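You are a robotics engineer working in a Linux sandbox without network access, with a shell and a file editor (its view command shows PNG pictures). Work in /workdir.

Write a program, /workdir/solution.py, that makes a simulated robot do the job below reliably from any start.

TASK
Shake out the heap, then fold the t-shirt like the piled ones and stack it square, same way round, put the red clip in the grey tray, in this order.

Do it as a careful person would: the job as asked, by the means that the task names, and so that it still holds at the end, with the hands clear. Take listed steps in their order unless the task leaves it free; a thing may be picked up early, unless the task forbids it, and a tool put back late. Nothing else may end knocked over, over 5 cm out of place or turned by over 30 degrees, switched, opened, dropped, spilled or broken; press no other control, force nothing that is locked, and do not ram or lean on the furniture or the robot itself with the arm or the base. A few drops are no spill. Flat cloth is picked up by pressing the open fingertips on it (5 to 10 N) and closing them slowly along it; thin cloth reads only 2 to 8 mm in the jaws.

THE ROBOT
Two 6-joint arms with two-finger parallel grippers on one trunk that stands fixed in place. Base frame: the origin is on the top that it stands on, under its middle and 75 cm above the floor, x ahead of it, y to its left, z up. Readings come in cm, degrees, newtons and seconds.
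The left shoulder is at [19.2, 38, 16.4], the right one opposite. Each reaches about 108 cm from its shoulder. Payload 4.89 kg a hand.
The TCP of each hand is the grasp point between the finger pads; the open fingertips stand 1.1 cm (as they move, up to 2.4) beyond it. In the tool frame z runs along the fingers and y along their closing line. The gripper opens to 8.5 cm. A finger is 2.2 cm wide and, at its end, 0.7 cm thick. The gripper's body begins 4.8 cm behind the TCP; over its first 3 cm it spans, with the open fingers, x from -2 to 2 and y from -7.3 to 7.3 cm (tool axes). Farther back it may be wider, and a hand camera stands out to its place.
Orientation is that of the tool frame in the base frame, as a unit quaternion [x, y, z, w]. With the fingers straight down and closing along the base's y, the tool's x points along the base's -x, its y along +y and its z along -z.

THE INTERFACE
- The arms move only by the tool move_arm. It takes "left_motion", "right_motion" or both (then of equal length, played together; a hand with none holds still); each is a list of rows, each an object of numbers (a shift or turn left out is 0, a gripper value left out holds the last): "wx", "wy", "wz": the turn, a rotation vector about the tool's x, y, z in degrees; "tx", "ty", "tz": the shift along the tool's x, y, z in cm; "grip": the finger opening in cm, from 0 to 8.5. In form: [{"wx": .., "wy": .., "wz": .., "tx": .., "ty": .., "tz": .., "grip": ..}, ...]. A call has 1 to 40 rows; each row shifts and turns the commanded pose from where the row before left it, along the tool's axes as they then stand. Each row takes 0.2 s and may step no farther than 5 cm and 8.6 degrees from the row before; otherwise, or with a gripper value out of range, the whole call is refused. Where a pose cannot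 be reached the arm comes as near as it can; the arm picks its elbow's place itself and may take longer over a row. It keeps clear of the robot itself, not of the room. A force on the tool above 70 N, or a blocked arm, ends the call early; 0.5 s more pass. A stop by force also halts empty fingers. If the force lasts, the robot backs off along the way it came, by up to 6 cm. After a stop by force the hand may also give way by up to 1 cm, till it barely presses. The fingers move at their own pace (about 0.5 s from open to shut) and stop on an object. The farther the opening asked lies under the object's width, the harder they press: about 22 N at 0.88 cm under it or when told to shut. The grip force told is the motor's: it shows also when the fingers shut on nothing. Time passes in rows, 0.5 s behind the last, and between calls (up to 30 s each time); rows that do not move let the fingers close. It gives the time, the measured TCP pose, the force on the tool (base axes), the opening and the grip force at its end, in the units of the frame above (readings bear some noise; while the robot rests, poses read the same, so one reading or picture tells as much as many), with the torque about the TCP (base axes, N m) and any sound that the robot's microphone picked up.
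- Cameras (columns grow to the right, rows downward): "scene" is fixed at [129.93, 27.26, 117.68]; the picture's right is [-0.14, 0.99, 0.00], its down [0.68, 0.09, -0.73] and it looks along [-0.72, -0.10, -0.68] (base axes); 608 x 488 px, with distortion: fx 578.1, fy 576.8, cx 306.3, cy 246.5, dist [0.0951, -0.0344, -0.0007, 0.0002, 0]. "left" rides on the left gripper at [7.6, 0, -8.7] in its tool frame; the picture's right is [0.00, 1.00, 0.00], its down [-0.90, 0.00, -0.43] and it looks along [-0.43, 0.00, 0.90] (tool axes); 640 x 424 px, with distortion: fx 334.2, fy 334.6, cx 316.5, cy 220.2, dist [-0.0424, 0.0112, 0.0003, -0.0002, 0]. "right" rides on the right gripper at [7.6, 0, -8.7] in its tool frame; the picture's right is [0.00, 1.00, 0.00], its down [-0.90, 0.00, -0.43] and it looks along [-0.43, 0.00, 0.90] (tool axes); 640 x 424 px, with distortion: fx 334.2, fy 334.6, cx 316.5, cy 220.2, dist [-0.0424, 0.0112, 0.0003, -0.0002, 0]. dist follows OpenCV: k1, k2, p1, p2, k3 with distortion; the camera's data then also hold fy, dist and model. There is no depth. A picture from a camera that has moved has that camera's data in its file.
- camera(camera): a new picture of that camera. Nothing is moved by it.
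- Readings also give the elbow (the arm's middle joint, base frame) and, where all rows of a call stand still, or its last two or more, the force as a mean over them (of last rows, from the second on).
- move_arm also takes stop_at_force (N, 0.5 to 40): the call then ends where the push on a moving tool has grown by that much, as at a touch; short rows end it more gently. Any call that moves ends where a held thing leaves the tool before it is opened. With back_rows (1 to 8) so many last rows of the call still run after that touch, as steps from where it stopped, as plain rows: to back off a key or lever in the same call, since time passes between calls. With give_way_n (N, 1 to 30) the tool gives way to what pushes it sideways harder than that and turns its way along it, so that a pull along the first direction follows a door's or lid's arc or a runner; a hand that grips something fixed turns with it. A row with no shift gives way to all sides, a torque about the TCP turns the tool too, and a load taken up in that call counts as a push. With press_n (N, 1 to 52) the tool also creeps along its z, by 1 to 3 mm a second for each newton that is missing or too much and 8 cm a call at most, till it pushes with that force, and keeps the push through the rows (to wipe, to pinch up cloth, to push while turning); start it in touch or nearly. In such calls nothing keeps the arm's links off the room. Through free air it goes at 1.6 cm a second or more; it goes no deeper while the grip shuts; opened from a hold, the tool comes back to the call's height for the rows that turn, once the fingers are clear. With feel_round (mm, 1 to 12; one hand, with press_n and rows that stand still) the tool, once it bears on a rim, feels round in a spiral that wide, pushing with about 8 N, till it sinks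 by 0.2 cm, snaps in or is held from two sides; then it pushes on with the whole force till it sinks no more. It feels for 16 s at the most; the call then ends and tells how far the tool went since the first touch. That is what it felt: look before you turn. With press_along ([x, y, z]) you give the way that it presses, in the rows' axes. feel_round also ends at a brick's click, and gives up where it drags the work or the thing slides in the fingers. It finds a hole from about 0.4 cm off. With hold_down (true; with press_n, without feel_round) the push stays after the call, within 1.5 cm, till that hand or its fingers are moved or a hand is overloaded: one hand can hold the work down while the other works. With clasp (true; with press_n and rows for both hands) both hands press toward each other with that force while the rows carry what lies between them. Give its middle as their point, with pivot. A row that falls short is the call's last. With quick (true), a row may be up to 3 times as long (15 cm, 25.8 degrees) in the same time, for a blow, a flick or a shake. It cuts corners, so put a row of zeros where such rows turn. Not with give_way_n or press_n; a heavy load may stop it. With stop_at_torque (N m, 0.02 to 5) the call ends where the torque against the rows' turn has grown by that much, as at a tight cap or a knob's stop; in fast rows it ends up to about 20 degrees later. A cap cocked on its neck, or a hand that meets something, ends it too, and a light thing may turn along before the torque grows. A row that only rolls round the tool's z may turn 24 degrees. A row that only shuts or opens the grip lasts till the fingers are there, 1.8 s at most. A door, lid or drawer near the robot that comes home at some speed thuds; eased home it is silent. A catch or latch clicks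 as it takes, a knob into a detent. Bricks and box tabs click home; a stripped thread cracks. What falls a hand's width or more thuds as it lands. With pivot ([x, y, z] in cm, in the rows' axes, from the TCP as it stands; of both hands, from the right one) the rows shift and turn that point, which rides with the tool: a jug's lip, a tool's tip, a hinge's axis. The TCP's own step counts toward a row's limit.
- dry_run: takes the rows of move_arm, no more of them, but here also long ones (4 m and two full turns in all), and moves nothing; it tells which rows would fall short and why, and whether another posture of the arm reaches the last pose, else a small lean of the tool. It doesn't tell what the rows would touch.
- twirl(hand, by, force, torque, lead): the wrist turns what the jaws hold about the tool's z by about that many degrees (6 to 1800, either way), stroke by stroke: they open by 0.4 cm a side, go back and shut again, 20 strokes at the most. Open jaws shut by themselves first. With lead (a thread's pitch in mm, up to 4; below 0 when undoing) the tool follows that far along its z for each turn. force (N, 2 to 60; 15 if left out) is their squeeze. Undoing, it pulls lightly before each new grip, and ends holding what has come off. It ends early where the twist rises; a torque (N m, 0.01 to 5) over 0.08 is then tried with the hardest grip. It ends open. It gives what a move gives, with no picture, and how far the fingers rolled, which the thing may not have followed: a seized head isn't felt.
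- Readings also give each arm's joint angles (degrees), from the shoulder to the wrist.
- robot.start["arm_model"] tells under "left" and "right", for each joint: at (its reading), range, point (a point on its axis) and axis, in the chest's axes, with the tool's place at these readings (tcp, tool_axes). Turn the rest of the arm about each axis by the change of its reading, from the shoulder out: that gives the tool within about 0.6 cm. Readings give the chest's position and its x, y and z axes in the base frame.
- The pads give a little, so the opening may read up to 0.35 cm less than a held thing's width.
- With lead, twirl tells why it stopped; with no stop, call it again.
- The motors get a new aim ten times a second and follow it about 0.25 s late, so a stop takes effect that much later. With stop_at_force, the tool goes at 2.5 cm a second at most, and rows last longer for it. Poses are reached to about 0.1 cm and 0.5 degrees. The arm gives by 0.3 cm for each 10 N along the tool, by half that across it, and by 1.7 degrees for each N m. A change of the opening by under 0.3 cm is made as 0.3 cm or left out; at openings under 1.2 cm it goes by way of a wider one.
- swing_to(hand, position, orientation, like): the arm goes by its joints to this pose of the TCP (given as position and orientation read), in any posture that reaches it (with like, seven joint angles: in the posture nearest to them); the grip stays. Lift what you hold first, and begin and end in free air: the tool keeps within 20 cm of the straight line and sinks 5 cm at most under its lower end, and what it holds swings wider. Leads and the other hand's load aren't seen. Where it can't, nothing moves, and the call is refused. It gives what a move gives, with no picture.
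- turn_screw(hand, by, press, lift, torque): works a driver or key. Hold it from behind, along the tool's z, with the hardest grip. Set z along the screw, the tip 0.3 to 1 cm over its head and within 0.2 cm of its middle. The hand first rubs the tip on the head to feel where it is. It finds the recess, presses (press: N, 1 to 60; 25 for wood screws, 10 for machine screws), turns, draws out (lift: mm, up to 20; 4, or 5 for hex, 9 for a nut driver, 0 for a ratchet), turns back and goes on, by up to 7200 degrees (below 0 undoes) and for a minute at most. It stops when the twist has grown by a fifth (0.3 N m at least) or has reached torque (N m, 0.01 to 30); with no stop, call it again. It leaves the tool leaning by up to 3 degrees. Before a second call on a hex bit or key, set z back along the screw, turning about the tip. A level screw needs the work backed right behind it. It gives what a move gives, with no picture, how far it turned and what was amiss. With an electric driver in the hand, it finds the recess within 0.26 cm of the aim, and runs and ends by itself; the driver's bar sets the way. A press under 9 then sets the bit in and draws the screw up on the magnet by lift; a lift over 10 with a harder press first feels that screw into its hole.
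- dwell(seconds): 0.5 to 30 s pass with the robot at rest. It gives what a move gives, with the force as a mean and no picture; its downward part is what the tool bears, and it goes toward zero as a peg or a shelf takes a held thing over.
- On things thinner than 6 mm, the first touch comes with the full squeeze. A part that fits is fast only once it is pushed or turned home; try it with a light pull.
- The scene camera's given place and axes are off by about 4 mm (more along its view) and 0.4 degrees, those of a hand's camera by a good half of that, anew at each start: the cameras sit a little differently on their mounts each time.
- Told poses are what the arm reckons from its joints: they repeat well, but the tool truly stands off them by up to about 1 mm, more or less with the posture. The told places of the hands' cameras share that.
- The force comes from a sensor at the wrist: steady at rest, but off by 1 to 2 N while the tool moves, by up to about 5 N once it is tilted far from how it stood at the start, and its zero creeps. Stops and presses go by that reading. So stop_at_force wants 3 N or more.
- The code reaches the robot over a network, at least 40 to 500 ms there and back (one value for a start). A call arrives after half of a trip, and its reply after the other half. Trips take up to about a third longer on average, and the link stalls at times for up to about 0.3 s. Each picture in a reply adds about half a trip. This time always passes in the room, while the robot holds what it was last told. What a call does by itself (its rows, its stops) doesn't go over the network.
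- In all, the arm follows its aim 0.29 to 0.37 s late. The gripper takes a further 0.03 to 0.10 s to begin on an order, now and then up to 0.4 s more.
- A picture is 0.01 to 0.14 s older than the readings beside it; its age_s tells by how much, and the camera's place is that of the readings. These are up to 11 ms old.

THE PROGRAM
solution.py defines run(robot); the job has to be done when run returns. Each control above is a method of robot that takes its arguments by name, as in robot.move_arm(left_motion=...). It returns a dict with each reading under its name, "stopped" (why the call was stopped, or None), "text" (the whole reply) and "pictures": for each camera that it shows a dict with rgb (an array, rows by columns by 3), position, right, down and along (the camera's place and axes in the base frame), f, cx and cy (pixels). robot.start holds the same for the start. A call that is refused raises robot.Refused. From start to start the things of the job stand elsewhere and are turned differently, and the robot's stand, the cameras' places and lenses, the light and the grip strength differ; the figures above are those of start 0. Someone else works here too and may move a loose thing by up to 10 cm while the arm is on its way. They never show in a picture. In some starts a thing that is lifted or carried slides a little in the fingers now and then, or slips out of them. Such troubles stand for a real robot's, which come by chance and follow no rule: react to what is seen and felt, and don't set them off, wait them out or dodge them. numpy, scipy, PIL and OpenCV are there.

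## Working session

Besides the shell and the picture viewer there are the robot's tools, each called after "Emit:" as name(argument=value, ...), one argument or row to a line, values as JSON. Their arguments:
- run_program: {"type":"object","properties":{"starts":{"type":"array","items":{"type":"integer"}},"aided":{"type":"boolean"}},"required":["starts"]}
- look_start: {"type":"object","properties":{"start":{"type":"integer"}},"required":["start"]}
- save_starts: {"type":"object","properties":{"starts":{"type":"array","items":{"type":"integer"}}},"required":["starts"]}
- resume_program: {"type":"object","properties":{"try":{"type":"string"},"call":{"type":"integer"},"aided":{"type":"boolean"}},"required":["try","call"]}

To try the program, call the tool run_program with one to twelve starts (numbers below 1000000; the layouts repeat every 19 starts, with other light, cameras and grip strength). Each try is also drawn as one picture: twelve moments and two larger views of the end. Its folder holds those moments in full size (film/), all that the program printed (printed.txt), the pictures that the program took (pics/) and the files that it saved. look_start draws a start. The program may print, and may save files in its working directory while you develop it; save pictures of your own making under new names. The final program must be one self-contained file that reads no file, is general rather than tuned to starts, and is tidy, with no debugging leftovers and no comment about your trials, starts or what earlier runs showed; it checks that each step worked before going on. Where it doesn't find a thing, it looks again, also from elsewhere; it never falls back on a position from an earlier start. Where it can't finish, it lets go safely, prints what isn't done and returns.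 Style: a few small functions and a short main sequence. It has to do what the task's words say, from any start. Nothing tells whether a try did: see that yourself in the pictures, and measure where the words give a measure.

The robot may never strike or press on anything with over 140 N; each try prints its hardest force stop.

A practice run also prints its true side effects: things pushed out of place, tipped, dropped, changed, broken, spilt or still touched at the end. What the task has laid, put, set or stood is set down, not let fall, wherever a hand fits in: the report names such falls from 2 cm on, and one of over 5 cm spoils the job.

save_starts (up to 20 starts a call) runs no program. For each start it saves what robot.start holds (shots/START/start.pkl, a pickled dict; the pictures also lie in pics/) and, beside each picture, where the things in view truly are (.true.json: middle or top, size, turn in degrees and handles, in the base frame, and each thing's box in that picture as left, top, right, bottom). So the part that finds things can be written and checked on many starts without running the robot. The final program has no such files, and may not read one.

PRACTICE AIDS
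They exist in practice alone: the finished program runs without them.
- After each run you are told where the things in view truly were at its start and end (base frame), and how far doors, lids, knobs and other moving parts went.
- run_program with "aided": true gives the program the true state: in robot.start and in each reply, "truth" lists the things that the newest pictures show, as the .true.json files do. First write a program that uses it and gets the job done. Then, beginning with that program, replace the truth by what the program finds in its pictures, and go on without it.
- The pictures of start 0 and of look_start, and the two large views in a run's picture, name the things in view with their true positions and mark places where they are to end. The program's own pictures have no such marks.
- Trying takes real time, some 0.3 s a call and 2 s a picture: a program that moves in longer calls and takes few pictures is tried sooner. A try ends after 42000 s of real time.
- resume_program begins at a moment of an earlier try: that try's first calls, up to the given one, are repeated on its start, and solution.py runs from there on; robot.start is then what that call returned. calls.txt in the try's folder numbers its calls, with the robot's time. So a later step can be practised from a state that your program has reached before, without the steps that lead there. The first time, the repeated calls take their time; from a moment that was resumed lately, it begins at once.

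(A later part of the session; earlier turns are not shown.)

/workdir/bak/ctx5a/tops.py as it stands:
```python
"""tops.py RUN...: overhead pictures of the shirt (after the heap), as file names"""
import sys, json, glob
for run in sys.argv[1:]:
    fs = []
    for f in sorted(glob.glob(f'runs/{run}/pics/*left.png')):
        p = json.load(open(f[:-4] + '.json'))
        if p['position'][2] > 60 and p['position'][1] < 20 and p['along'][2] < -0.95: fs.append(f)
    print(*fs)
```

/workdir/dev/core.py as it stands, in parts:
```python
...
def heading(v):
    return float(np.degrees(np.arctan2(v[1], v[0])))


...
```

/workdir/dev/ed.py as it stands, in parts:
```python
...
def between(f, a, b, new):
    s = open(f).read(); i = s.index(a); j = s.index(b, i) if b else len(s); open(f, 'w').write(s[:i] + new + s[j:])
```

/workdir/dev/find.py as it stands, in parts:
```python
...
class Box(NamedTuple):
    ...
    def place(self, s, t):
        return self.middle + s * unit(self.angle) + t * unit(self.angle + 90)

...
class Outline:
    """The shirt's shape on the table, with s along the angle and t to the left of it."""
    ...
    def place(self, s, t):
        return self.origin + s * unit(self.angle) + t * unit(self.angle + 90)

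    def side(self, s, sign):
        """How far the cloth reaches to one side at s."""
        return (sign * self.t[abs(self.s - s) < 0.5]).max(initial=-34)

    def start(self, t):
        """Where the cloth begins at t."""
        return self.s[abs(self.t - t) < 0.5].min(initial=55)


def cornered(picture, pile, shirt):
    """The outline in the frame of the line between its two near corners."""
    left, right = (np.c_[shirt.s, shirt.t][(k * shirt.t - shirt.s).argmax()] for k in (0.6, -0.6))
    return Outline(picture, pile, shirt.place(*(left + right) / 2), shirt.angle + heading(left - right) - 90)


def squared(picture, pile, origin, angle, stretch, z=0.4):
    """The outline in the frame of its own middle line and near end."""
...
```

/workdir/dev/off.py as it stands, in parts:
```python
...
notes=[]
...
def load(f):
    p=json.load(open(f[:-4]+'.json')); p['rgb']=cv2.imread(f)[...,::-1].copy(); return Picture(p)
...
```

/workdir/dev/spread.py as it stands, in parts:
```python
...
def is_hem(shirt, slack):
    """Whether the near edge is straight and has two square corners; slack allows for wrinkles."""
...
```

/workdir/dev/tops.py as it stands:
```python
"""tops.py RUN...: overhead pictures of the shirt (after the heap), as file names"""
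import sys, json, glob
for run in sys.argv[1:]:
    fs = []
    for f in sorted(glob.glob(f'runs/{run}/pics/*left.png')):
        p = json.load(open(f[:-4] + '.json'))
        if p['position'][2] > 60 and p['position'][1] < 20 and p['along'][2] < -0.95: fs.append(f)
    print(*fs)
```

```bash
cd /workdir/dev && diff ../bak/ctx5a/spread.py spread.py; cat t3.py sim.py t7.py mock.py seq.py ed.py; cat t1.py; cat coll.py
```

```text
117,122d116
< def is_body(shirt, stretch, slack):
<     """Whether both sides run straight, a shirt's width apart, over that stretch."""
<     say('sides', shirt.origin.round(1), round(shirt.angle, 1), [round(float(shirt.side(s, sign)), 1) for sign in (1, -1) for s in (stretch[0], stretch[-1])], 'reach', round(shirt.t.min(), 1), round(shirt.t.max(), 1), round(shirt.s.max(), 1), round(shirt.area))
<     return abs(shirt.angle % 90 - 45) > 15 and all(abs(shirt.side(s, sign) - 15.7) < 1.4 + slack * s for s in stretch for sign in (1, -1))
< 
< 
124,127c118,123
<     """Whether the near edge is straight and has two square corners."""
<     ends = [shirt.start(t) for t in (-13.5, -7, 0, 7, 13.5)]
<     say('hem', np.round(ends, 1))
<     return is_body(shirt, (2, 5, 8), slack) and np.ptp(ends) < 2
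---
>     """Whether the near edge is straight and has two square corners; slack allows for wrinkles."""
>     half = (shirt.side(2, 1) + shirt.side(2, -1)) / 2
>     ends = [shirt.start(t) for t in np.linspace(2 - half, half - 2, 5)]
>     sides = [(shirt.side(s, sign) - half) / (1.2 + slack * s) for s in (2, 5, 8, 11) for sign in (1, -1)]
>     say('hem', shirt.origin.round(1), round(shirt.angle, 1), round(half, 1), np.round(ends, 1), round(np.abs(sides).max(), 2), 'reach', round(shirt.t.min(), 1), round(shirt.t.max(), 1), round(shirt.s.max(), 1), round(shirt.area))
>     return 14.5 - 6 * slack < half < 17 and np.abs(ends).max() < 1.7 and np.abs(sides).max() < 1
150c146
<         if is_hem(hem, 0.2):
---
>         if is_hem(hem, 0.18) and abs(hem.angle) < 35:
193c189
<             and min(shirt.t.max(), -shirt.t.min()) > 17.5 and shirt.s.max() > min(41, room.edge - shirt.origin[0]))
---
>             and min(shirt.t.max(), -shirt.t.min()) > 17.5 and shirt.s.max() > min(41, room.edge + 1.5 - shirt.origin[0]))
exec(open('sim.py').read())
import subprocess, re
for run in sys.argv[1:]:
    log=open(f'../runs/{run}/log.txt').read(); r=[l for l in log.split('\n') if l.startswith('room')][0]
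    v=list(map(float,re.findall(r'-?\d+\.?\d*',r))); pile=Box(np.array(v[1:3]),*v[3:7]); out=[]
    for f in subprocess.run(['python3','dev/tops.py',run],cwd='/workdir',capture_output=True,text=True).stdout.split()[:10]:
        p=load('/workdir/'+f); notes.clear()
        try:
            sh=Outline(p,pile,(10,p.eye[1]),0); hem=cornered(p,pile,sh)
            if sh.s.min()<3 and sh.area>1100 or np.ptp(sh.t)<27: continue
            out.append(f"{f[-12:-9]}:{sh.area/10:.0f}{'H' if is_hem(hem,0.18) else ''}")
        except Trouble as e: pass
    print(run[:3]+run[9:],*out)
"""offline: run motion code against a fake robot, report the smallest gaps of each call"""
import sys; sys.path.insert(0,'/workdir/dev')
import coll
exec(open('/workdir/dev/off.py').read())
use('find.py','survey.py','grip.py','spread.py','fold.py','clip.py','main.py')
class Fake(Arms):
    def __init__(s, **aim): s.aim=dict(aim); s.gaps=[]; s.w={h:0.3 for h in HANDS}; s.last={}
    def width(s,h): return s.w[h]
    def force(s,h): return np.zeros(3)
    def play(s, paths, **o):
        n=len(next(iter(paths.values()))); worst=(99,'')
        for i in range(1,n):
            for h in paths: s.aim[h]=paths[h][i]
            g=coll.check(False, **s.aim)
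            if g[0]<worst[0]: worst=(g[0],f'row {i}/{n-1} '+g[1].split('  ')[0]+f" L{s.aim['left'][:6].round().astype(int).tolist()} R{s.aim['right'][:6].round().astype(int).tolist()}".replace(', ',','))
        s.gaps.append(worst)
class Shape(Outline):
    def __init__(s, origin, angle, cuff=31, reach=23):
        s.origin,s.angle=np.array(origin,float),angle
        st=grid((0,43.2),(-26,26),0.2).reshape(-1,2); S,T=st.T
        m=(abs(T)<15.8)|((abs(T)<reach)&(abs(S-cuff)<3.5)); s.s,s.t=S[m],T[m]; s.area=m.sum()*.04
def report(a, below=3):
    for i,g in enumerate(a.gaps):
        if g[0]<below: print('   ',i,*g)
exec(open('sim.py').read())
def show(name,a):
    print(name,[(float(g[0]),)+tuple(g[1].split()[1:]) for g in a.gaps if g[0]<4]); a.gaps=[]
import re
for run,n in (('035_start41',0),('035_start45',-1),('035_start52',-1),('033_start17',-1),('035_start39',-1),('035_start42',-1)):
    L=open(f'../runs/{run}/log.txt').read().split('\n')
    v=[list(map(float,re.findall(r'-?\d+\.?\d*',l))) for l in L if l.startswith('face False')]; v=v[1] if n==0 else v[-1]
    room=plan(50,Box(np.array([28,-25.]),0,21.9,17.8,4.6),[]); a=Fake(**PARK)
    fold_side(a,room,Shape(v[:2],v[2],31,20),-1,8.8); print(v); show(run,a)
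"""mock.py RUN: runs solution.py against a pose-tracking mock that replays RUN's pictures"""
import sys, os, glob, json, pickle, runpy, numpy as np, cv2
from scipy.spatial.transform import Rotation as Rot
run = sys.argv[1]; os.makedirs('/tmp/mock', exist_ok=True); os.chdir('/tmp/mock'); open('log.txt', 'w')
class Robot:
    class Refused(Exception): pass
    def __init__(s):
        s.start = pickle.load(open('/workdir/shots/0/start.pkl', 'rb')); s.L = {k: v for k, v in s.start.items() if k != 'pictures'}
        s.pics = {c: sorted(glob.glob(f'/workdir/runs/{run}/pics/*{c}.png'))[c != 'scene':] for c in ('left', 'right', 'scene')}
    def move_arm(s, stop_at_force=None, quick=False, **m):
        L = s.L = dict(s.L, stopped=None, text=''); assert len({len(v) for v in m.values()}) == 1
        for k, rows in m.items():
            h = k.split('_')[0]; p, R = np.array(L[h + '_position'], float), Rot.from_quat(L[h + '_orientation']); assert 1 <= len(rows) <= 40
            for r in rows:
                t, w = np.array([r.get('t' + a, 0) for a in 'xyz']), np.array([r.get('w' + a, 0) for a in 'xyz']); f = 3 if quick else 1
                assert np.linalg.norm(t) <= 5 * f and np.linalg.norm(w) <= 8.6 * f, (t, w)
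                if stop_at_force and p[2] < 7.5 and h == 'right': L['stopped'] = 'force'; break
                p = p + R.apply(t); R = R * Rot.from_rotvec(w, degrees=True)
                if 'grip' in r: assert 0 <= r['grip'] <= 8.5; L[h + '_width'] = max(r['grip'], 0.3); L[h + '_grasp_force'] = 20 * (r['grip'] < 0.2)
            L[h + '_position'], L[h + '_orientation'] = p.tolist(), R.as_quat().tolist()
        L['time'] += 0.2 * len(rows) + 0.5
        return L
    def camera(s, camera):
        f = s.pics[camera].pop(0) if len(s.pics[camera]) > 1 else s.pics[camera][0]
        p = json.load(open(f[:-4] + '.json')); p['rgb'] = cv2.imread(f)[..., ::-1].copy()
        return dict(s.L, pictures={camera: p})
runpy.run_path('/workdir/solution.py')['run'](Robot())
"""seq.py RUN...: one line per run: widths held at each lay, and what came of it"""
import sys, re
for run in sys.argv[1:]:
    out = []; w = None
    for l in open(f'/workdir/runs/{run}/log.txt'):
        m = re.findall(r'w(\d\.\d\d)', l)
        if len(m) == 2 and max(map(float, m)) < 1.5: w = m
        if 'look left' in l and w: out.append('/'.join(v[1:] if v[0] == '0' else v for v in w)); w = None
        if l.startswith('face'): out.append('FRONT' if 'True' in l else 'BACK')
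        if l.startswith(('TROUBLE', 'trouble')): out.append('!' + l[8:28].strip() + '!')
        if l.startswith(('strip', 'bundle')): out.append(l.split()[0])
        if l.startswith('beyond'): out.append(l.strip())
        if l.startswith('tip'): out.append('t' + l.split()[-1][:2])
    print(run[4:], *out)
def sub(f, a, b):
    s = open(f).read(); assert s.count(a) == 1, (f, a, s.count(a)); open(f, 'w').write(s.replace(a, b))
def between(f, a, b, new):
    s = open(f).read(); i = s.index(a); j = s.index(b, i) if b else len(s); open(f, 'w').write(s[:i] + new + s[j:])
exec(open('sim.py').read()); exec(open('truth030.py').read())
def show(name,a):
    bad=[(float(g[0]),)+tuple(g[1].split()[1:]) for g in a.gaps if g[0]<1.2]; a.gaps=[]
    if bad: print('   ',name,bad)
rooms=[]
for s in range(19):
    T={}
    for f in glob.glob(f'../shots/{s}/pics/*.true.json'):
        for t in json.load(open(f))['things']:
            if t['name']!='folded teal t-shirt' or t['centre'][2]>3: T[t['name']]=t
    p=PILE.get(s+19) or (*T['folded teal t-shirt']['centre'][:2],T['folded teal t-shirt']['yaw'])
    B=lambda n:Box(np.array(T[n]['centre'][:2]),T[n]['yaw'],*T[n]['size'][:2])
    room=plan(45 if s==4 else 50,Box(np.array(p[:2]),p[2]-90,21.9,17.8,4.6),[B('clip tray'),B('red clip')]); rooms.append(room)
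    print(s,room.lane.middle,room.lane.angle,room.middle,room.gap([room.lane.place(30.5,t) for t in (-20,20)]).round(1))
FORCE=[0]*99; TRUE_FRONT=[0]
for s in (4,5,13,14):
    room=rooms[s]; y=room.lane.middle[1]; a=Fake(**PARK); print('layout',s); a.look=lambda c:None
    sh=Shape(room.lane.middle,room.lane.angle,31,24); squared=lambda p,pile,o,ang,st,z=0: Shape(o,ang); Outline=lambda p,pile,o,ang: Shape(np.array(o)+(0,1.3),ang); cornered=lambda p,pile,o:o
    a.aim=pair(np.array([38,y]),48,0,22,inward=25); lay_forward(a,room,22.5); show('fwd',a)
    take_hem(a,room,Shape((17,room.middle),0)); show('takefwd',a)
    lay_by_hem(a,room,14.3); show('hem',a)
    front_is_up(a,room,sh); show('face',a)
    h=take_hem(a,room,sh); show('take',a)
    turn_round(a,room,h); show('turn',a)
    view(a,(38,y)); take_sleeves(a,room,sh); show('sleeves',a)
    view(a,(38,y)); fold_side(a,room,sh,-1,9); show('right',a); fold_side(a,room,sh,1,9); show('left',a)
    view(a,(38,y)); show('view',a); fold_half(a,sh,21); show('half',a); view(a,(38,y)); show('view',a)
import sys; sys.path.insert(0, '/workdir/dev')
from core import *
M = np.diag([1., -1, 1])
def links(hand, q):
    p, R = tool(q); A = R.as_matrix()
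    if hand == 'left': p = M @ p; A = M @ A @ M
    z = A[:, 2]; w2 = p - 24.2 * z; base = np.array([6, -42, 16.4]); d = w2 - base; r = np.hypot(*d[:2])
    if r < 13.3: return None
    q1 = np.arctan2(d[1], d[0]) - np.arcsin(13.3 / r)
    u = np.array([np.cos(q1), np.sin(q1), 0]); n = np.array([-u[1], u[0], 0]); up = np.array([0, 0, 1.])
    a5 = np.cross(z, n); a5 /= np.linalg.norm(a5); w1 = w2 - 10 * a5 - 13.3 * n
    f, h = (w1 - base) @ u, (w1 - base)[2]; D = np.hypot(f, h)
    if D > 81.3 or D < 11.8: return None
    el = np.arctan2(h, f) + np.arccos((42.5**2 + D * D - 39.2**2) / (85 * D))
    e = base + 42.5 * (np.cos(el) * u + np.sin(el) * up); x, y = A[:, 0], A[:, 1]
    x0 = -a5; q6 = np.degrees(np.arctan2(np.cross(x0, x) @ z, x0 @ x))
    L = dict(base=(base - 10 * up, base + 2 * up, 6.5), shoulder=(base, base + 14 * n, 6.2), upper=(base + 13.8 * n, e + 13.8 * n, 5.2), elbow=(e + 14 * n, e, 6.0), fore=(e + 0.7 * n, w1 + 0.7 * n, 4.0),
             w1=(w1, w1 + 13.3 * n, 4.0), w2=(w1 + 13.3 * n - 2 * a5, w2, 4.0), w3=(w2 - 2 * z, p - 10 * z, 4.0), bar=(p - 6 * z - 5 * y, p - 6 * z + 5 * y, 2.3), fing=(p - 5 * z, p + 1 * z, 1.5), cam=(p - 10 * z + 4 * x, p - 9.5 * z + 8 * x, 2.5))
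    if hand == 'left': L = {k: (M @ a, M @ b, r) for k, (a, b, r) in L.items()}
    return L, round(q6), round(D), round(np.degrees(q1))
T = np.linspace(0, 1, 15)[:, None]
def gap(a, b):
    P = a[0] + T * (a[1] - a[0]); d = b[1] - b[0]; t = np.clip((P - b[0]) @ d / (d @ d), 0, 1)
    return np.linalg.norm(P - b[0] - t[:, None] * d, axis=1).min() - a[2] - b[2]
POLE = dict(pole=(np.zeros(3), np.array([0, 0, 150.]), 2.0), foot=(np.array([0, 0, 0.]), np.array([0, 0, 2.]), 5.0))
def check(auto=True, **qs):
    out = []; Ls = {}; info = []
    for h, q in qs.items():
        if auto: q = leaned(h, q, lean_needed(h, q))
        r = links(h, q)
        if r is None: return -99, h + ' unreachable'
        L = Ls[h] = r[0]; info.append(f'{h[0]}: q1={r[3]} q6={r[1]} D={r[2]} room={elbow_room(h, q):.0f}')
        out += [(gap(L[a], b), f'{h[0]}.{a}-{k}') for a in L if a != 'base' for k, b in POLE.items()]
        out += [(gap(L[a], L[b]), f'{h[0]}.{a}-{b}') for a in ('w2', 'w3', 'bar', 'fing', 'cam') for b in ('base', 'shoulder', 'upper')]
        out += [(gap(L[a], L['fore']), f'{h[0]}.{a}-fore') for a in ('bar', 'cam', 'fing')]
    if len(Ls) == 2: out += [(gap(a, b), f'l.{i}-r.{j}') for i, a in Ls['left'].items() for j, b in Ls['right'].items()]
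    g, w = min(out); return round(g, 1), w + '  ' + ' '.join(info)
def tcp(p, yaw, lean=(0, 0)):
    q = pose(p, p[2], yaw, lean); q[:3] += rotation(q).apply([0, 0, TIP]); return q
if __name__ == '__main__':
    print('limit', check(False, left=tcp((17.1, 20, 12.3), -180, (-26, 0)), right=tcp((39.3, 20.2, 13.3), 0, (0, 5))))
    print('limit', check(False, left=tcp((17.1, 20, 12.3), -180, (-26, 0)), right=tcp((39.3, 20.2, 13.3), 0)))
    for p, yaw, l, d, res in (((11, 24), 0, 28, 180, '2.4'), ((14, 24), 0, 22, 180, '1.1'), ((14, 28), 0, 28, 180, '3.1'), ((11, 28), -45, 26, 135, '0.4'), ((11, 24), -45, 20, 135, 'ok'), ((14, 31), -45, 26, 135, 'ok'), ((11, 28), -180, 36, 180, 'j6'), ((11, 28), 135, 26, 135, 'ok')):
        print(res, check(False, left=touching(p, 0.1, yaw, l * unit(d), 4)))
    for p, yaw, res in (((10, 0), 0, '1.0'), ((10, 5), 0, 'ok'), ((10, -4), 0, 'ok'), ((13, 0), 0, 'ok')): print(res, check(False, right=touching(p, 0.1, yaw, (0, 0), 4)))
    for c, yaw, res in (((49, 8, 2.6), 0, 'ok'), ((28, 8, 20), 0, 'ok'), ((18, -30, 7), 0, 'no'), ((44, -30, 28), 0, 'ok'), ((19, -33, 7), 20, 'no'), ((38, -24, 28), 20, 'ok'), ((17, -9, 7), -30, 'ok'), ((38, -22, 28), -30, 'ok')):
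        print(res, c, check(False, **{h: tcp(np.array(c) + np.r_[SIDE[h] * 7.3 * unit(90 + yaw), 0], yaw - 90 * SIDE[h]) for h in HANDS}))
```

```bash
cd /workdir/dev && python3 seq.py $(ls -d ../runs/035_start* | xargs -n1 basename) 2>&1 | cut -c1-420
```

```text
start38 t23 .53/.19 t45 .15/.19 .28/.31 .28/.28 BACK .28/.37 .37/.31 FRONT .28/.37 !the hem did not stay! t37 t33 .19/.37 t37 t36 t39 .19/.28 .43/.25 .28/.28 .37/.40 !the hem did not come!
start39 t26 .39/.23 t43 .21/.23 .28/.37 .39/.21 .28/.39 .23/.23 .16/.28 .32/.32 !the hem did not come! t24 .37/.23 t37 t35 .39/.16 t44 .21/.16 .37/.28 .37/.32 .28/.28 .37/.28 FRONT .37/.28 .37/.37 BACK .23/.28 strip .48/.39 bundle beyond [0.1 0.6 1.6 1.4] .69/.64
start40 t22 .51/.38 t39 .26/.38 .29/.26 .45/.29 .29/.32 !the hem did not come! t21 t24 .35/.19 t38 .26/.19 .35/.26 .26/.29 .29/.35 !the hem did not come!
start41 t24 .40/.24 t43 .16/.24 .24/.28 .24/.28 BACK .28/.28 .24/.28 FRONT .20/.28 .24/.32 BACK !an arm fell short! .20/.24 t34 t34 t34 .24/.16 t34 t34 .32/.20 t37 .20/.20 .36/.20 .24/.20 .28/.36 .28/.24 BACK .28/.32 strip .28/.20 bundle beyond [0.2 0.5 1.6 1.3] .68/.64 !a thing went out of!
start42 t20 .61/.23 t42 .23/.23 .36/.27 .32/.21 .32/.27 BACK .32/.27 .27/.32 .40/.17 .32/.27 .36/.40 FRONT .36/.36 .32/.40 .36/.36 .27/.32 .32/.32 BACK .36/.40 strip .40/.40 bundle beyond [-0.5  0.5  0.8  0.4] .71/.80
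start45 t24 t21 .40/.52 t31 t29 t45 .20/.20 .28/.28 .32/.28 .40/.28 .32/.28 BACK .24/.28 .32/.36 .36/.40 .28/.32 FRONT .24/.32 !the hem did not stay! t37 t32 .24/.32 t34 t40 .24/.20 .28/.32 .32/.32 .32/.24 .28/.28 BACK !an arm fell short! .36/.24
start46 t23 .40/.28 t40 .24/.28 .32/.28 .24/.24 .28/.20 BACK .32/.24 .32/.28 .28/.28 .28/.32 .24/.24 .28/.24 !the hem did not come! t24 .32/.36 t38 .16/.36 .28/.28 .28/.20 !stopped in row 25 (l!
start49 t22 .47/.29 t45 .23/.29 .23/.31 .23/.21 .29/.23 !the hem did not come! t27 .31/.29 t38 .16/.29 .21/.21 .21/.23 FRONT .29/.21 .36/.31 .39/.23 !an arm fell short!
start50 t23 .41/.19 t42 .16/.19 .24/.27 .19/.24 .27/.27 .24/.24 BACK .27/.32 .24/.27 FRONT .24/.32 !the hem did not stay! t41 t36 t34 .24/.19 t41 .35/.16 .24/.32 .27/.32 .27/.27 !the hem did not come! !a thing went out of! !a thing went out of! !a thing went out of! !a thing went out of!
start51 t25 .43/.20 t42 .16/.20 .32/.40 .29/.49 .23/.36 !the hem did not come! t31 t29 .20/.29 t32 t28 t34 .52/.20 t38 .20/.20 .40/.36 .32/.29 .20/.29 !the hem did not come! !a thing went out of! !a thing went out of! !an arm fell short! !an arm fell short!
start52 t24 .36/.24 t44 .21/.24 .27/.33 .21/.33 .27/.27 BACK .36/.27 .39/.36 FRONT .36/.36 .36/.36 BACK !an arm fell short! .36/.33 t23 .27/.36 t37 t44 .24/.21 .33/.24 .24/.33 .27/.33 !the hem did not come! !a thing went out of! !a thing went out of!
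start54 t22 .44/.25 t43 .32/.25 .29/.29 .25/.25 .32/.25 !the hem did not come! t30 t30 .21/.25 t40 .21/.25 .25/.32 .25/.25 .25/.25 !the hem did not come!
```

```bash
cd /workdir/dev && ls ../runs | tr '\n' ' '; python3 seq.py $(ls -d ../runs/03[234]_start* | xargs -n1 basename) 2>&1 | cut -c1-330; python3 t3.py $(ls -d ../runs/03[345]_start* | xargs -n1 basename)
```

```text
002_start0 003_start0 004_start0 005_start0 006_start0 006_start1 006_start4 007_start0 007_start1 007_start12 007_start4 007_start5 007_start7 008_start5 009_start5 010_start5 011_start5 012_start5 013_start5 014_start5 015_start5 016_start5 017_start5 018_start5 019_start5 020_start5 021_start5 022_start5 023_start5 024_start5 025_start5 026_start5 027_start5 028_start5 029_start5 030_start22 030_start23 030_start25 030_start27 030_start28 030_start29 030_start30 030_start31 030_start33 030_start34 030_start36 030_start37 031_start0 031_start4 031_start5 032_start0 032_start10 032_start14 032_start17 032_start4 032_start5 033_start0 033_start10 033_start14 033_start17 033_start4 033_start5 034_start10 034_start17 034_start4 034_start5 035_start38 035_start39 035_start40 035_start41 035_start42 035_start45 035_start46 035_start49 035_start50 035_start51 035_start52 035_start54 start0
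start10
start14
start17
start4
start5
start0 t23 .48/.24 t43 .20/.20 .44/.31 .31/.27 .31/.31 !the hem did not come! .27/.31
start10 t23 .36/.20 t42 .28/.15 .41/.32 .28/.24 BACK .24/.20 strip .28/.32 bundle beyond [ 2.  -0.2  1.8  0.6] .69/.64
start14 t23 .44/.29 t42 .15/.29 .25/.32 !stopped in row 3 (ri!
start17 t26 .43/.24 t43 .12/.24 .24/.24 .31/.29 BACK .24/.24 strip .29/.36 bundle beyond [ 2.  -0.1  1.9  0.9] .65/.67
start4 t22 .51/.33 t45 .21/.33 .24/.36 .24/.24 BACK .24/.33 strip .36/.24 bundle beyond [ 1.8 -0.1  2.5  0.9] .69/.69
start5 t24 .43/.27 t43 .11/.27 .27/.24 .32/.32 .27/.24 !the hem did not come! .27/.32
start10 t23 .48/.20 t34 t32 t37 .36/.15 t44 .32/.15
start17 t29 .41/.19 t43 .17/.19
start4 t22 .48/.27 t43 .24/.27
start5 t23 .43/.16 t44 .24/.16
0330 053:52 069:115 083:100 097:104
03310 053:80 068:89H
03314 054:67 069:84
03317 053:79 068:103H
0334 053:72 068:92H
0335 053:70 069:94H 083:80 097:69
03410 087:78
03417 054:78
0344 056:68
0345 054:75
03538 053:70 068:89H 195:58 208:68 220:76 232:67
03539 053:62 068:90H 097:56 110:72 124:103 137:76 197:57 209:79 222:62
03540 053:46 068:75 082:67 096:58 147:51 160:89 172:97 185:92
03541 054:62 069:95H 232:51 244:66 256:109
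03542 055:41 070:40 089:76H 145:51 158:84H
03545 084:50 098:106 112:62 126:90H 180:58H
03546 053:45 068:38 082:97H 126:86H 139:43 152:56 164:91 177:73
03549 052:51 067:91 081:89 095:64 137:72 150:102H 191:82H 203:111
03550 053:53 068:78 082:53 096:75H 215:45 227:64
03551 052:51 067:72 081:90 095:90 175:42 188:54 200:67 213:88
03552 055:56 070:78H 084:74H 218:46 230:41
03554 053:53 068:56 082:83 096:53 163:51 175:95 188:63 200:78
```

```bash
cd /workdir && cat dev/orth.py dev/tops.py | head -30; f() { ls runs/$1/pics/$2_left.png; }; python3 dev/orth.py 5 2 54 -18 38 0.2 0.4 $(f 033_start0 069) $(f 033_start0 083) $(f 033_start14 069) $(f 035_start40 160) $(f 035_start40 172) $(f 035_start49 067) $(f 035_start49 081) $(f 035_start51 067) $(f 035_start51 081) $(f 035_start51 095) $(f 035_start54 082) $(f 035_start54 175) $(f 035_start50 068) $(f 035_start45 098) $(f 035_start39 209)
```

```text
import sys, json, os; sys.path.insert(0,'/workdir/dev')
from lib_old import *
def load(f):
    p = json.load(open(f[:-4] + '.json')); p['rgb'] = cv2.imread(f)[..., ::-1].copy(); return Cam(p)
if __name__ == '__main__':
    # orth.py cols x0 x1 y0 y1 res z files...
    cols = int(sys.argv[1]); x0, x1, y0, y1, res, z = map(float, sys.argv[2:8]); ims = []
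    for f in sys.argv[8:]:
        im = load(f).ortho(x0, x1, y0, y1, z, res)[..., ::-1].astype(float)
        im = np.clip(im * 190 / np.percentile(im[..., 1], 90), 0, 255).astype(np.uint8).copy()
        for g in range(int(np.ceil(x0 / 5)) * 5, int(x1), 5):
            cv2.putText(im, str(g), (0, int((g - x0) / res) + 4), 0, 0.35, (255, 255, 255), 1)
            for k in range(int(np.ceil(y0 / 5)) * 5, int(y1), 5): cv2.circle(im, (int((k - y0) / res), int((g - x0) / res)), 1, (255, 255, 255), -1)
        for k in range(int(np.ceil(y0 / 10)) * 10, int(y1), 10): cv2.putText(im, str(k), (int((k - y0) / res) - 6, im.shape[0] - 3), 0, 0.35, (255, 255, 255), 1)
        cv2.putText(im, f.split('/')[1] + ' ' + os.path.basename(f)[:-4], (20, 12), 0, 0.4, (0, 255, 255), 1); ims.append(im)
    while len(ims) % cols: ims.append(ims[0] * 0)
    cv2.imwrite('/workdir/view/a.png', np.vstack([np.hstack(ims[i:i + cols]) for i in range(0, len(ims), cols)]))
"""tops.py RUN...: overhead pictures of the shirt (after the heap), as file names"""
import sys, json, glob
for run in sys.argv[1:]:
    fs = []
    for f in sorted(glob.glob(f'runs/{run}/pics/*left.png')):
        p = json.load(open(f[:-4] + '.json'))
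        if p['position'][2] > 60 and p['position'][1] < 20 and p['along'][2] < -0.95: fs.append(f)
    print(*fs)
```

View /workdir/view/a.png

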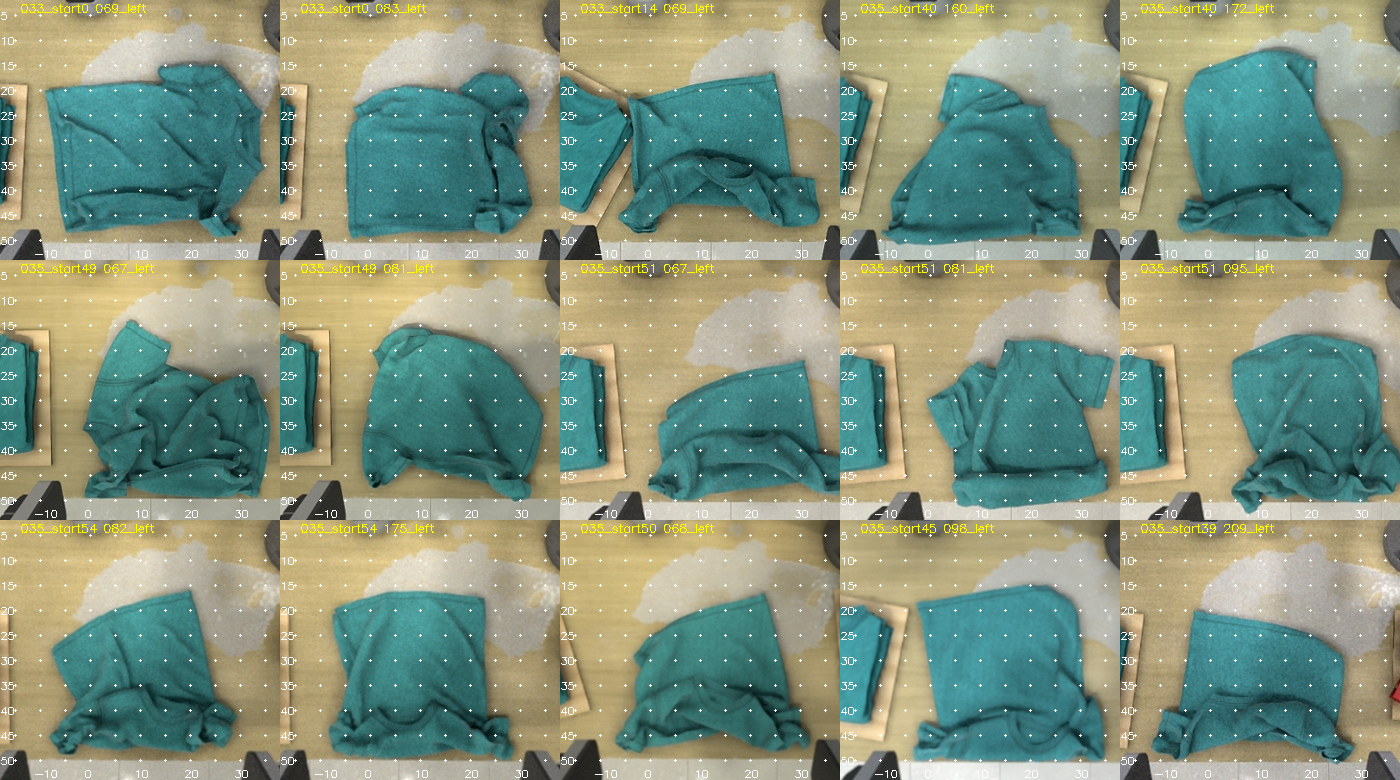

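```bash
cd /workdir/dev && cat > e1.py <<'EOF'
from ed import *
between('find.py', 'def cornered(', 'def squared(', '''def cornered(picture, pile, shirt):
    """The outline in the frame of the line between its two near corners."""
    for _ in range(2):
        left, right = (np.c_[shirt.s, shirt.t][(k * shirt.t - shirt.s).argmax()] for k in (0.9, -0.9))
        shirt = Outline(picture, pile, shirt.place(*(left + right) / 2), shirt.angle + heading(left - right) - 90)
    return shirt


''')
EOF
python3 e1.py; cat > t3.py <<'EOF'
exec(open('sim.py').read())
import subprocess, re
def feats(h):
    half = (h.side(1.5, 1) + h.side(1.5, -1)) / 2
    ends = [h.start(t) for t in np.linspace(2 - half, half - 2, 5)]
    out = max((h.side(s, sign) - half) / s for s in (5, 8) for sign in (1, -1)); inn = min((h.side(s, sign) - half) / s for s in (5, 8, 11) for sign in (1, -1))
    return f"a{h.angle:.0f} h{half:.1f} e{min(ends):.1f},{max(ends):.1f} o{out:.2f} i{inn:.2f}"
for run in sys.argv[1:]:
    log=open(f'../runs/{run}/log.txt').read(); r=[l for l in log.split('\n') if l.startswith('room')][0]
    v=list(map(float,re.findall(r'-?\d+\.?\d*',r))); pile=Box(np.array(v[1:3]),*v[3:7]); out=[]
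    for f in subprocess.run(['python3','dev/tops.py',run],cwd='/workdir',capture_output=True,text=True).stdout.split()[:14]:
        p=load('/workdir/'+f); notes.clear()
        try:
            sh=Outline(p,pile,(10,p.eye[1]),0); hem=cornered(p,pile,sh)
            if sh.s.min()<3 and sh.area>1100 or np.ptp(sh.t)<27 or sh.area<680 or hem.side(1.5,1)<11 or hem.side(1.5,1)>18: continue
            print(run[1:3]+'_'+run[9:],f[-12:-9],f"{sh.area/10:.0f}{'H' if is_hem(hem,0.18) else ''}",feats(hem))
        except Trouble as e: pass
EOF
python3 t3.py $(ls -d ../runs/03[345]_start* | xargs -n1 basename)
```

```text
33_0 083 100 a12 h16.2 e-2.2,-0.4 o0.44 i-0.11
33_0 097 104 a10 h16.6 e-3.6,-0.8 o0.63 i-0.28
33_10 053 80 a-3 h15.5 e-2.4,-0.4 o0.11 i-0.02
33_10 068 89H a4 h15.9 e-0.8,-0.2 o-0.01 i-0.10
33_14 069 84 a11 h13.9 e-0.6,-0.0 o0.66 i-0.10
33_17 068 103H a0 h15.3 e-1.4,-0.0 o0.10 i-0.10
33_4 068 92H a4 h15.7 e-0.6,-0.0 o0.10 i-0.06
33_5 053 70 a16 h15.5 e-1.8,-0.2 o0.70 i-0.30
33_5 069 94H a2 h15.3 e-0.6,0.2 o0.14 i-0.12
33_5 083 80 a1 h14.9 e-2.0,0.2 o0.22 i-0.22
33_5 097 69 a22 h14.3 e-2.4,0.2 o0.50 i-0.32
34_10 087 78 a-21 h17.1 e-2.6,-0.0 o0.86 i-0.54
34_17 054 78 a21 h16.5 e-3.0,0.2 o1.39 i-0.54
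34_5 054 75 a4 h11.3 e-0.4,0.2 o1.04 i-0.36
35_38 068 89H a9 h15.8 e-1.0,-0.2 o0.00 i-0.05
35_39 068 90H a6 h15.1 e-0.6,0.2 o0.18 i-0.18
35_39 110 72 a-25 h16.3 e-3.4,-0.0 o0.46 i-0.54
35_39 137 76 a-38 h11.3 e-2.6,-0.8 o0.96 i-0.41
35_39 209 79 a-16 h15.5 e-2.0,-0.2 o0.30 i-0.19
35_39 234 97H a-2 h15.4 e-1.0,-0.2 o0.08 i-0.00
35_40 160 89 a-32 h15.1 e-3.4,0.2 o0.78 i-0.50
35_40 172 97 a6 h12.5 e-2.8,-0.6 o0.42 i-0.26
35_40 185 92 a1 h16.8 e-5.0,-0.6 o0.08 i-0.49
35_41 069 95H a3 h15.3 e-0.6,0.2 o0.10 i-0.06
35_41 256 109 a-43 h16.3 e-3.2,-0.2 o0.82 i-0.57
35_41 268 106H a20 h15.0 e-0.8,-0.0 o0.07 i0.00
35_42 089 76H a6 h15.5 e-0.4,-0.0 o0.10 i-0.05
35_42 158 84H a-3 h15.1 e-1.4,-0.0 o-0.06 i-0.18
35_42 222 85H a-4 h15.7 e-0.8,-0.0 o0.04 i-0.10
35_45 098 106 a2 h15.5 e-2.8,-0.2 o0.26 i-0.30
35_45 126 90H a-3 h15.7 e-0.4,-0.0 o0.02 i-0.10
35_45 275 81 a18 h15.2 e-2.2,-0.4 o0.20 i-0.20
35_45 299 85H a-10 h15.5 e-1.0,-0.0 o0.02 i-0.06
35_46 082 97H a8 h15.3 e-1.6,-0.2 o0.14 i-0.10
35_46 126 86 a-4 h16.5 e-1.8,-0.2 o0.01 i-0.12
35_46 177 73 a6 h11.9 e-6.2,-0.0 o0.14 i-0.21
35_46 240 110 a-1 h18.0 e-2.4,-0.6 o-0.12 i-0.22
35_49 067 91 a-26 h15.6 e-0.8,4.0 o0.84 i-0.12
35_49 081 89 a-27 h17.2 e-5.0,-0.2 o0.40 i-0.22
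35_49 137 72 a-13 h15.5 e-1.2,-0.2 o0.74 i-0.26
35_49 150 102H a1 h15.7 e-0.6,-0.0 o0.01 i-0.06
35_49 191 82H a3 h15.3 e-1.2,-0.2 o0.09 i-0.14
35_50 068 78 a25 h14.2 e-2.4,-0.4 o0.45 i-0.18
35_50 096 75H a14 h15.3 e-0.6,-0.0 o0.10 i-0.06
35_50 239 99 a46 h12.0 e-1.4,-0.0 o1.20 i-0.51
35_51 067 72 a20 h14.5 e-1.8,-0.2 o0.70 i-0.18
35_51 095 90 a5 h14.1 e-3.8,-0.8 o0.10 i-0.08
35_51 213 88 a-44 h16.1 e-3.6,-0.2 o0.62 i-0.52
35_52 070 78 a16 h15.1 e-1.8,-0.2 o-0.02 i-0.12
35_52 084 74H a-2 h15.8 e-0.6,-0.2 o0.12 i-0.04
35_54 082 83 a22 h14.8 e-2.2,-0.2 o0.08 i-0.15
35_54 175 95 a4 h14.9 e-2.4,-0.6 o0.06 i-0.09
35_54 200 78 a-8 h13.8 e-1.4,-0.4 o0.25 i-0.13
```

```bash
cd /workdir && f() { ls runs/$1/pics/$2_left.png; }; python3 dev/orth.py 5 2 54 -18 38 0.22 0.4 $(f 033_start10 053) $(f 033_start5 083) $(f 035_start45 275) $(f 035_start52 070) $(f 035_start54 200) $(f 033_start0 053) $(f 033_start17 053) $(f 033_start4 053) $(f 033_start5 053) $(f 033_start14 054)
```

```text
(no output)
```

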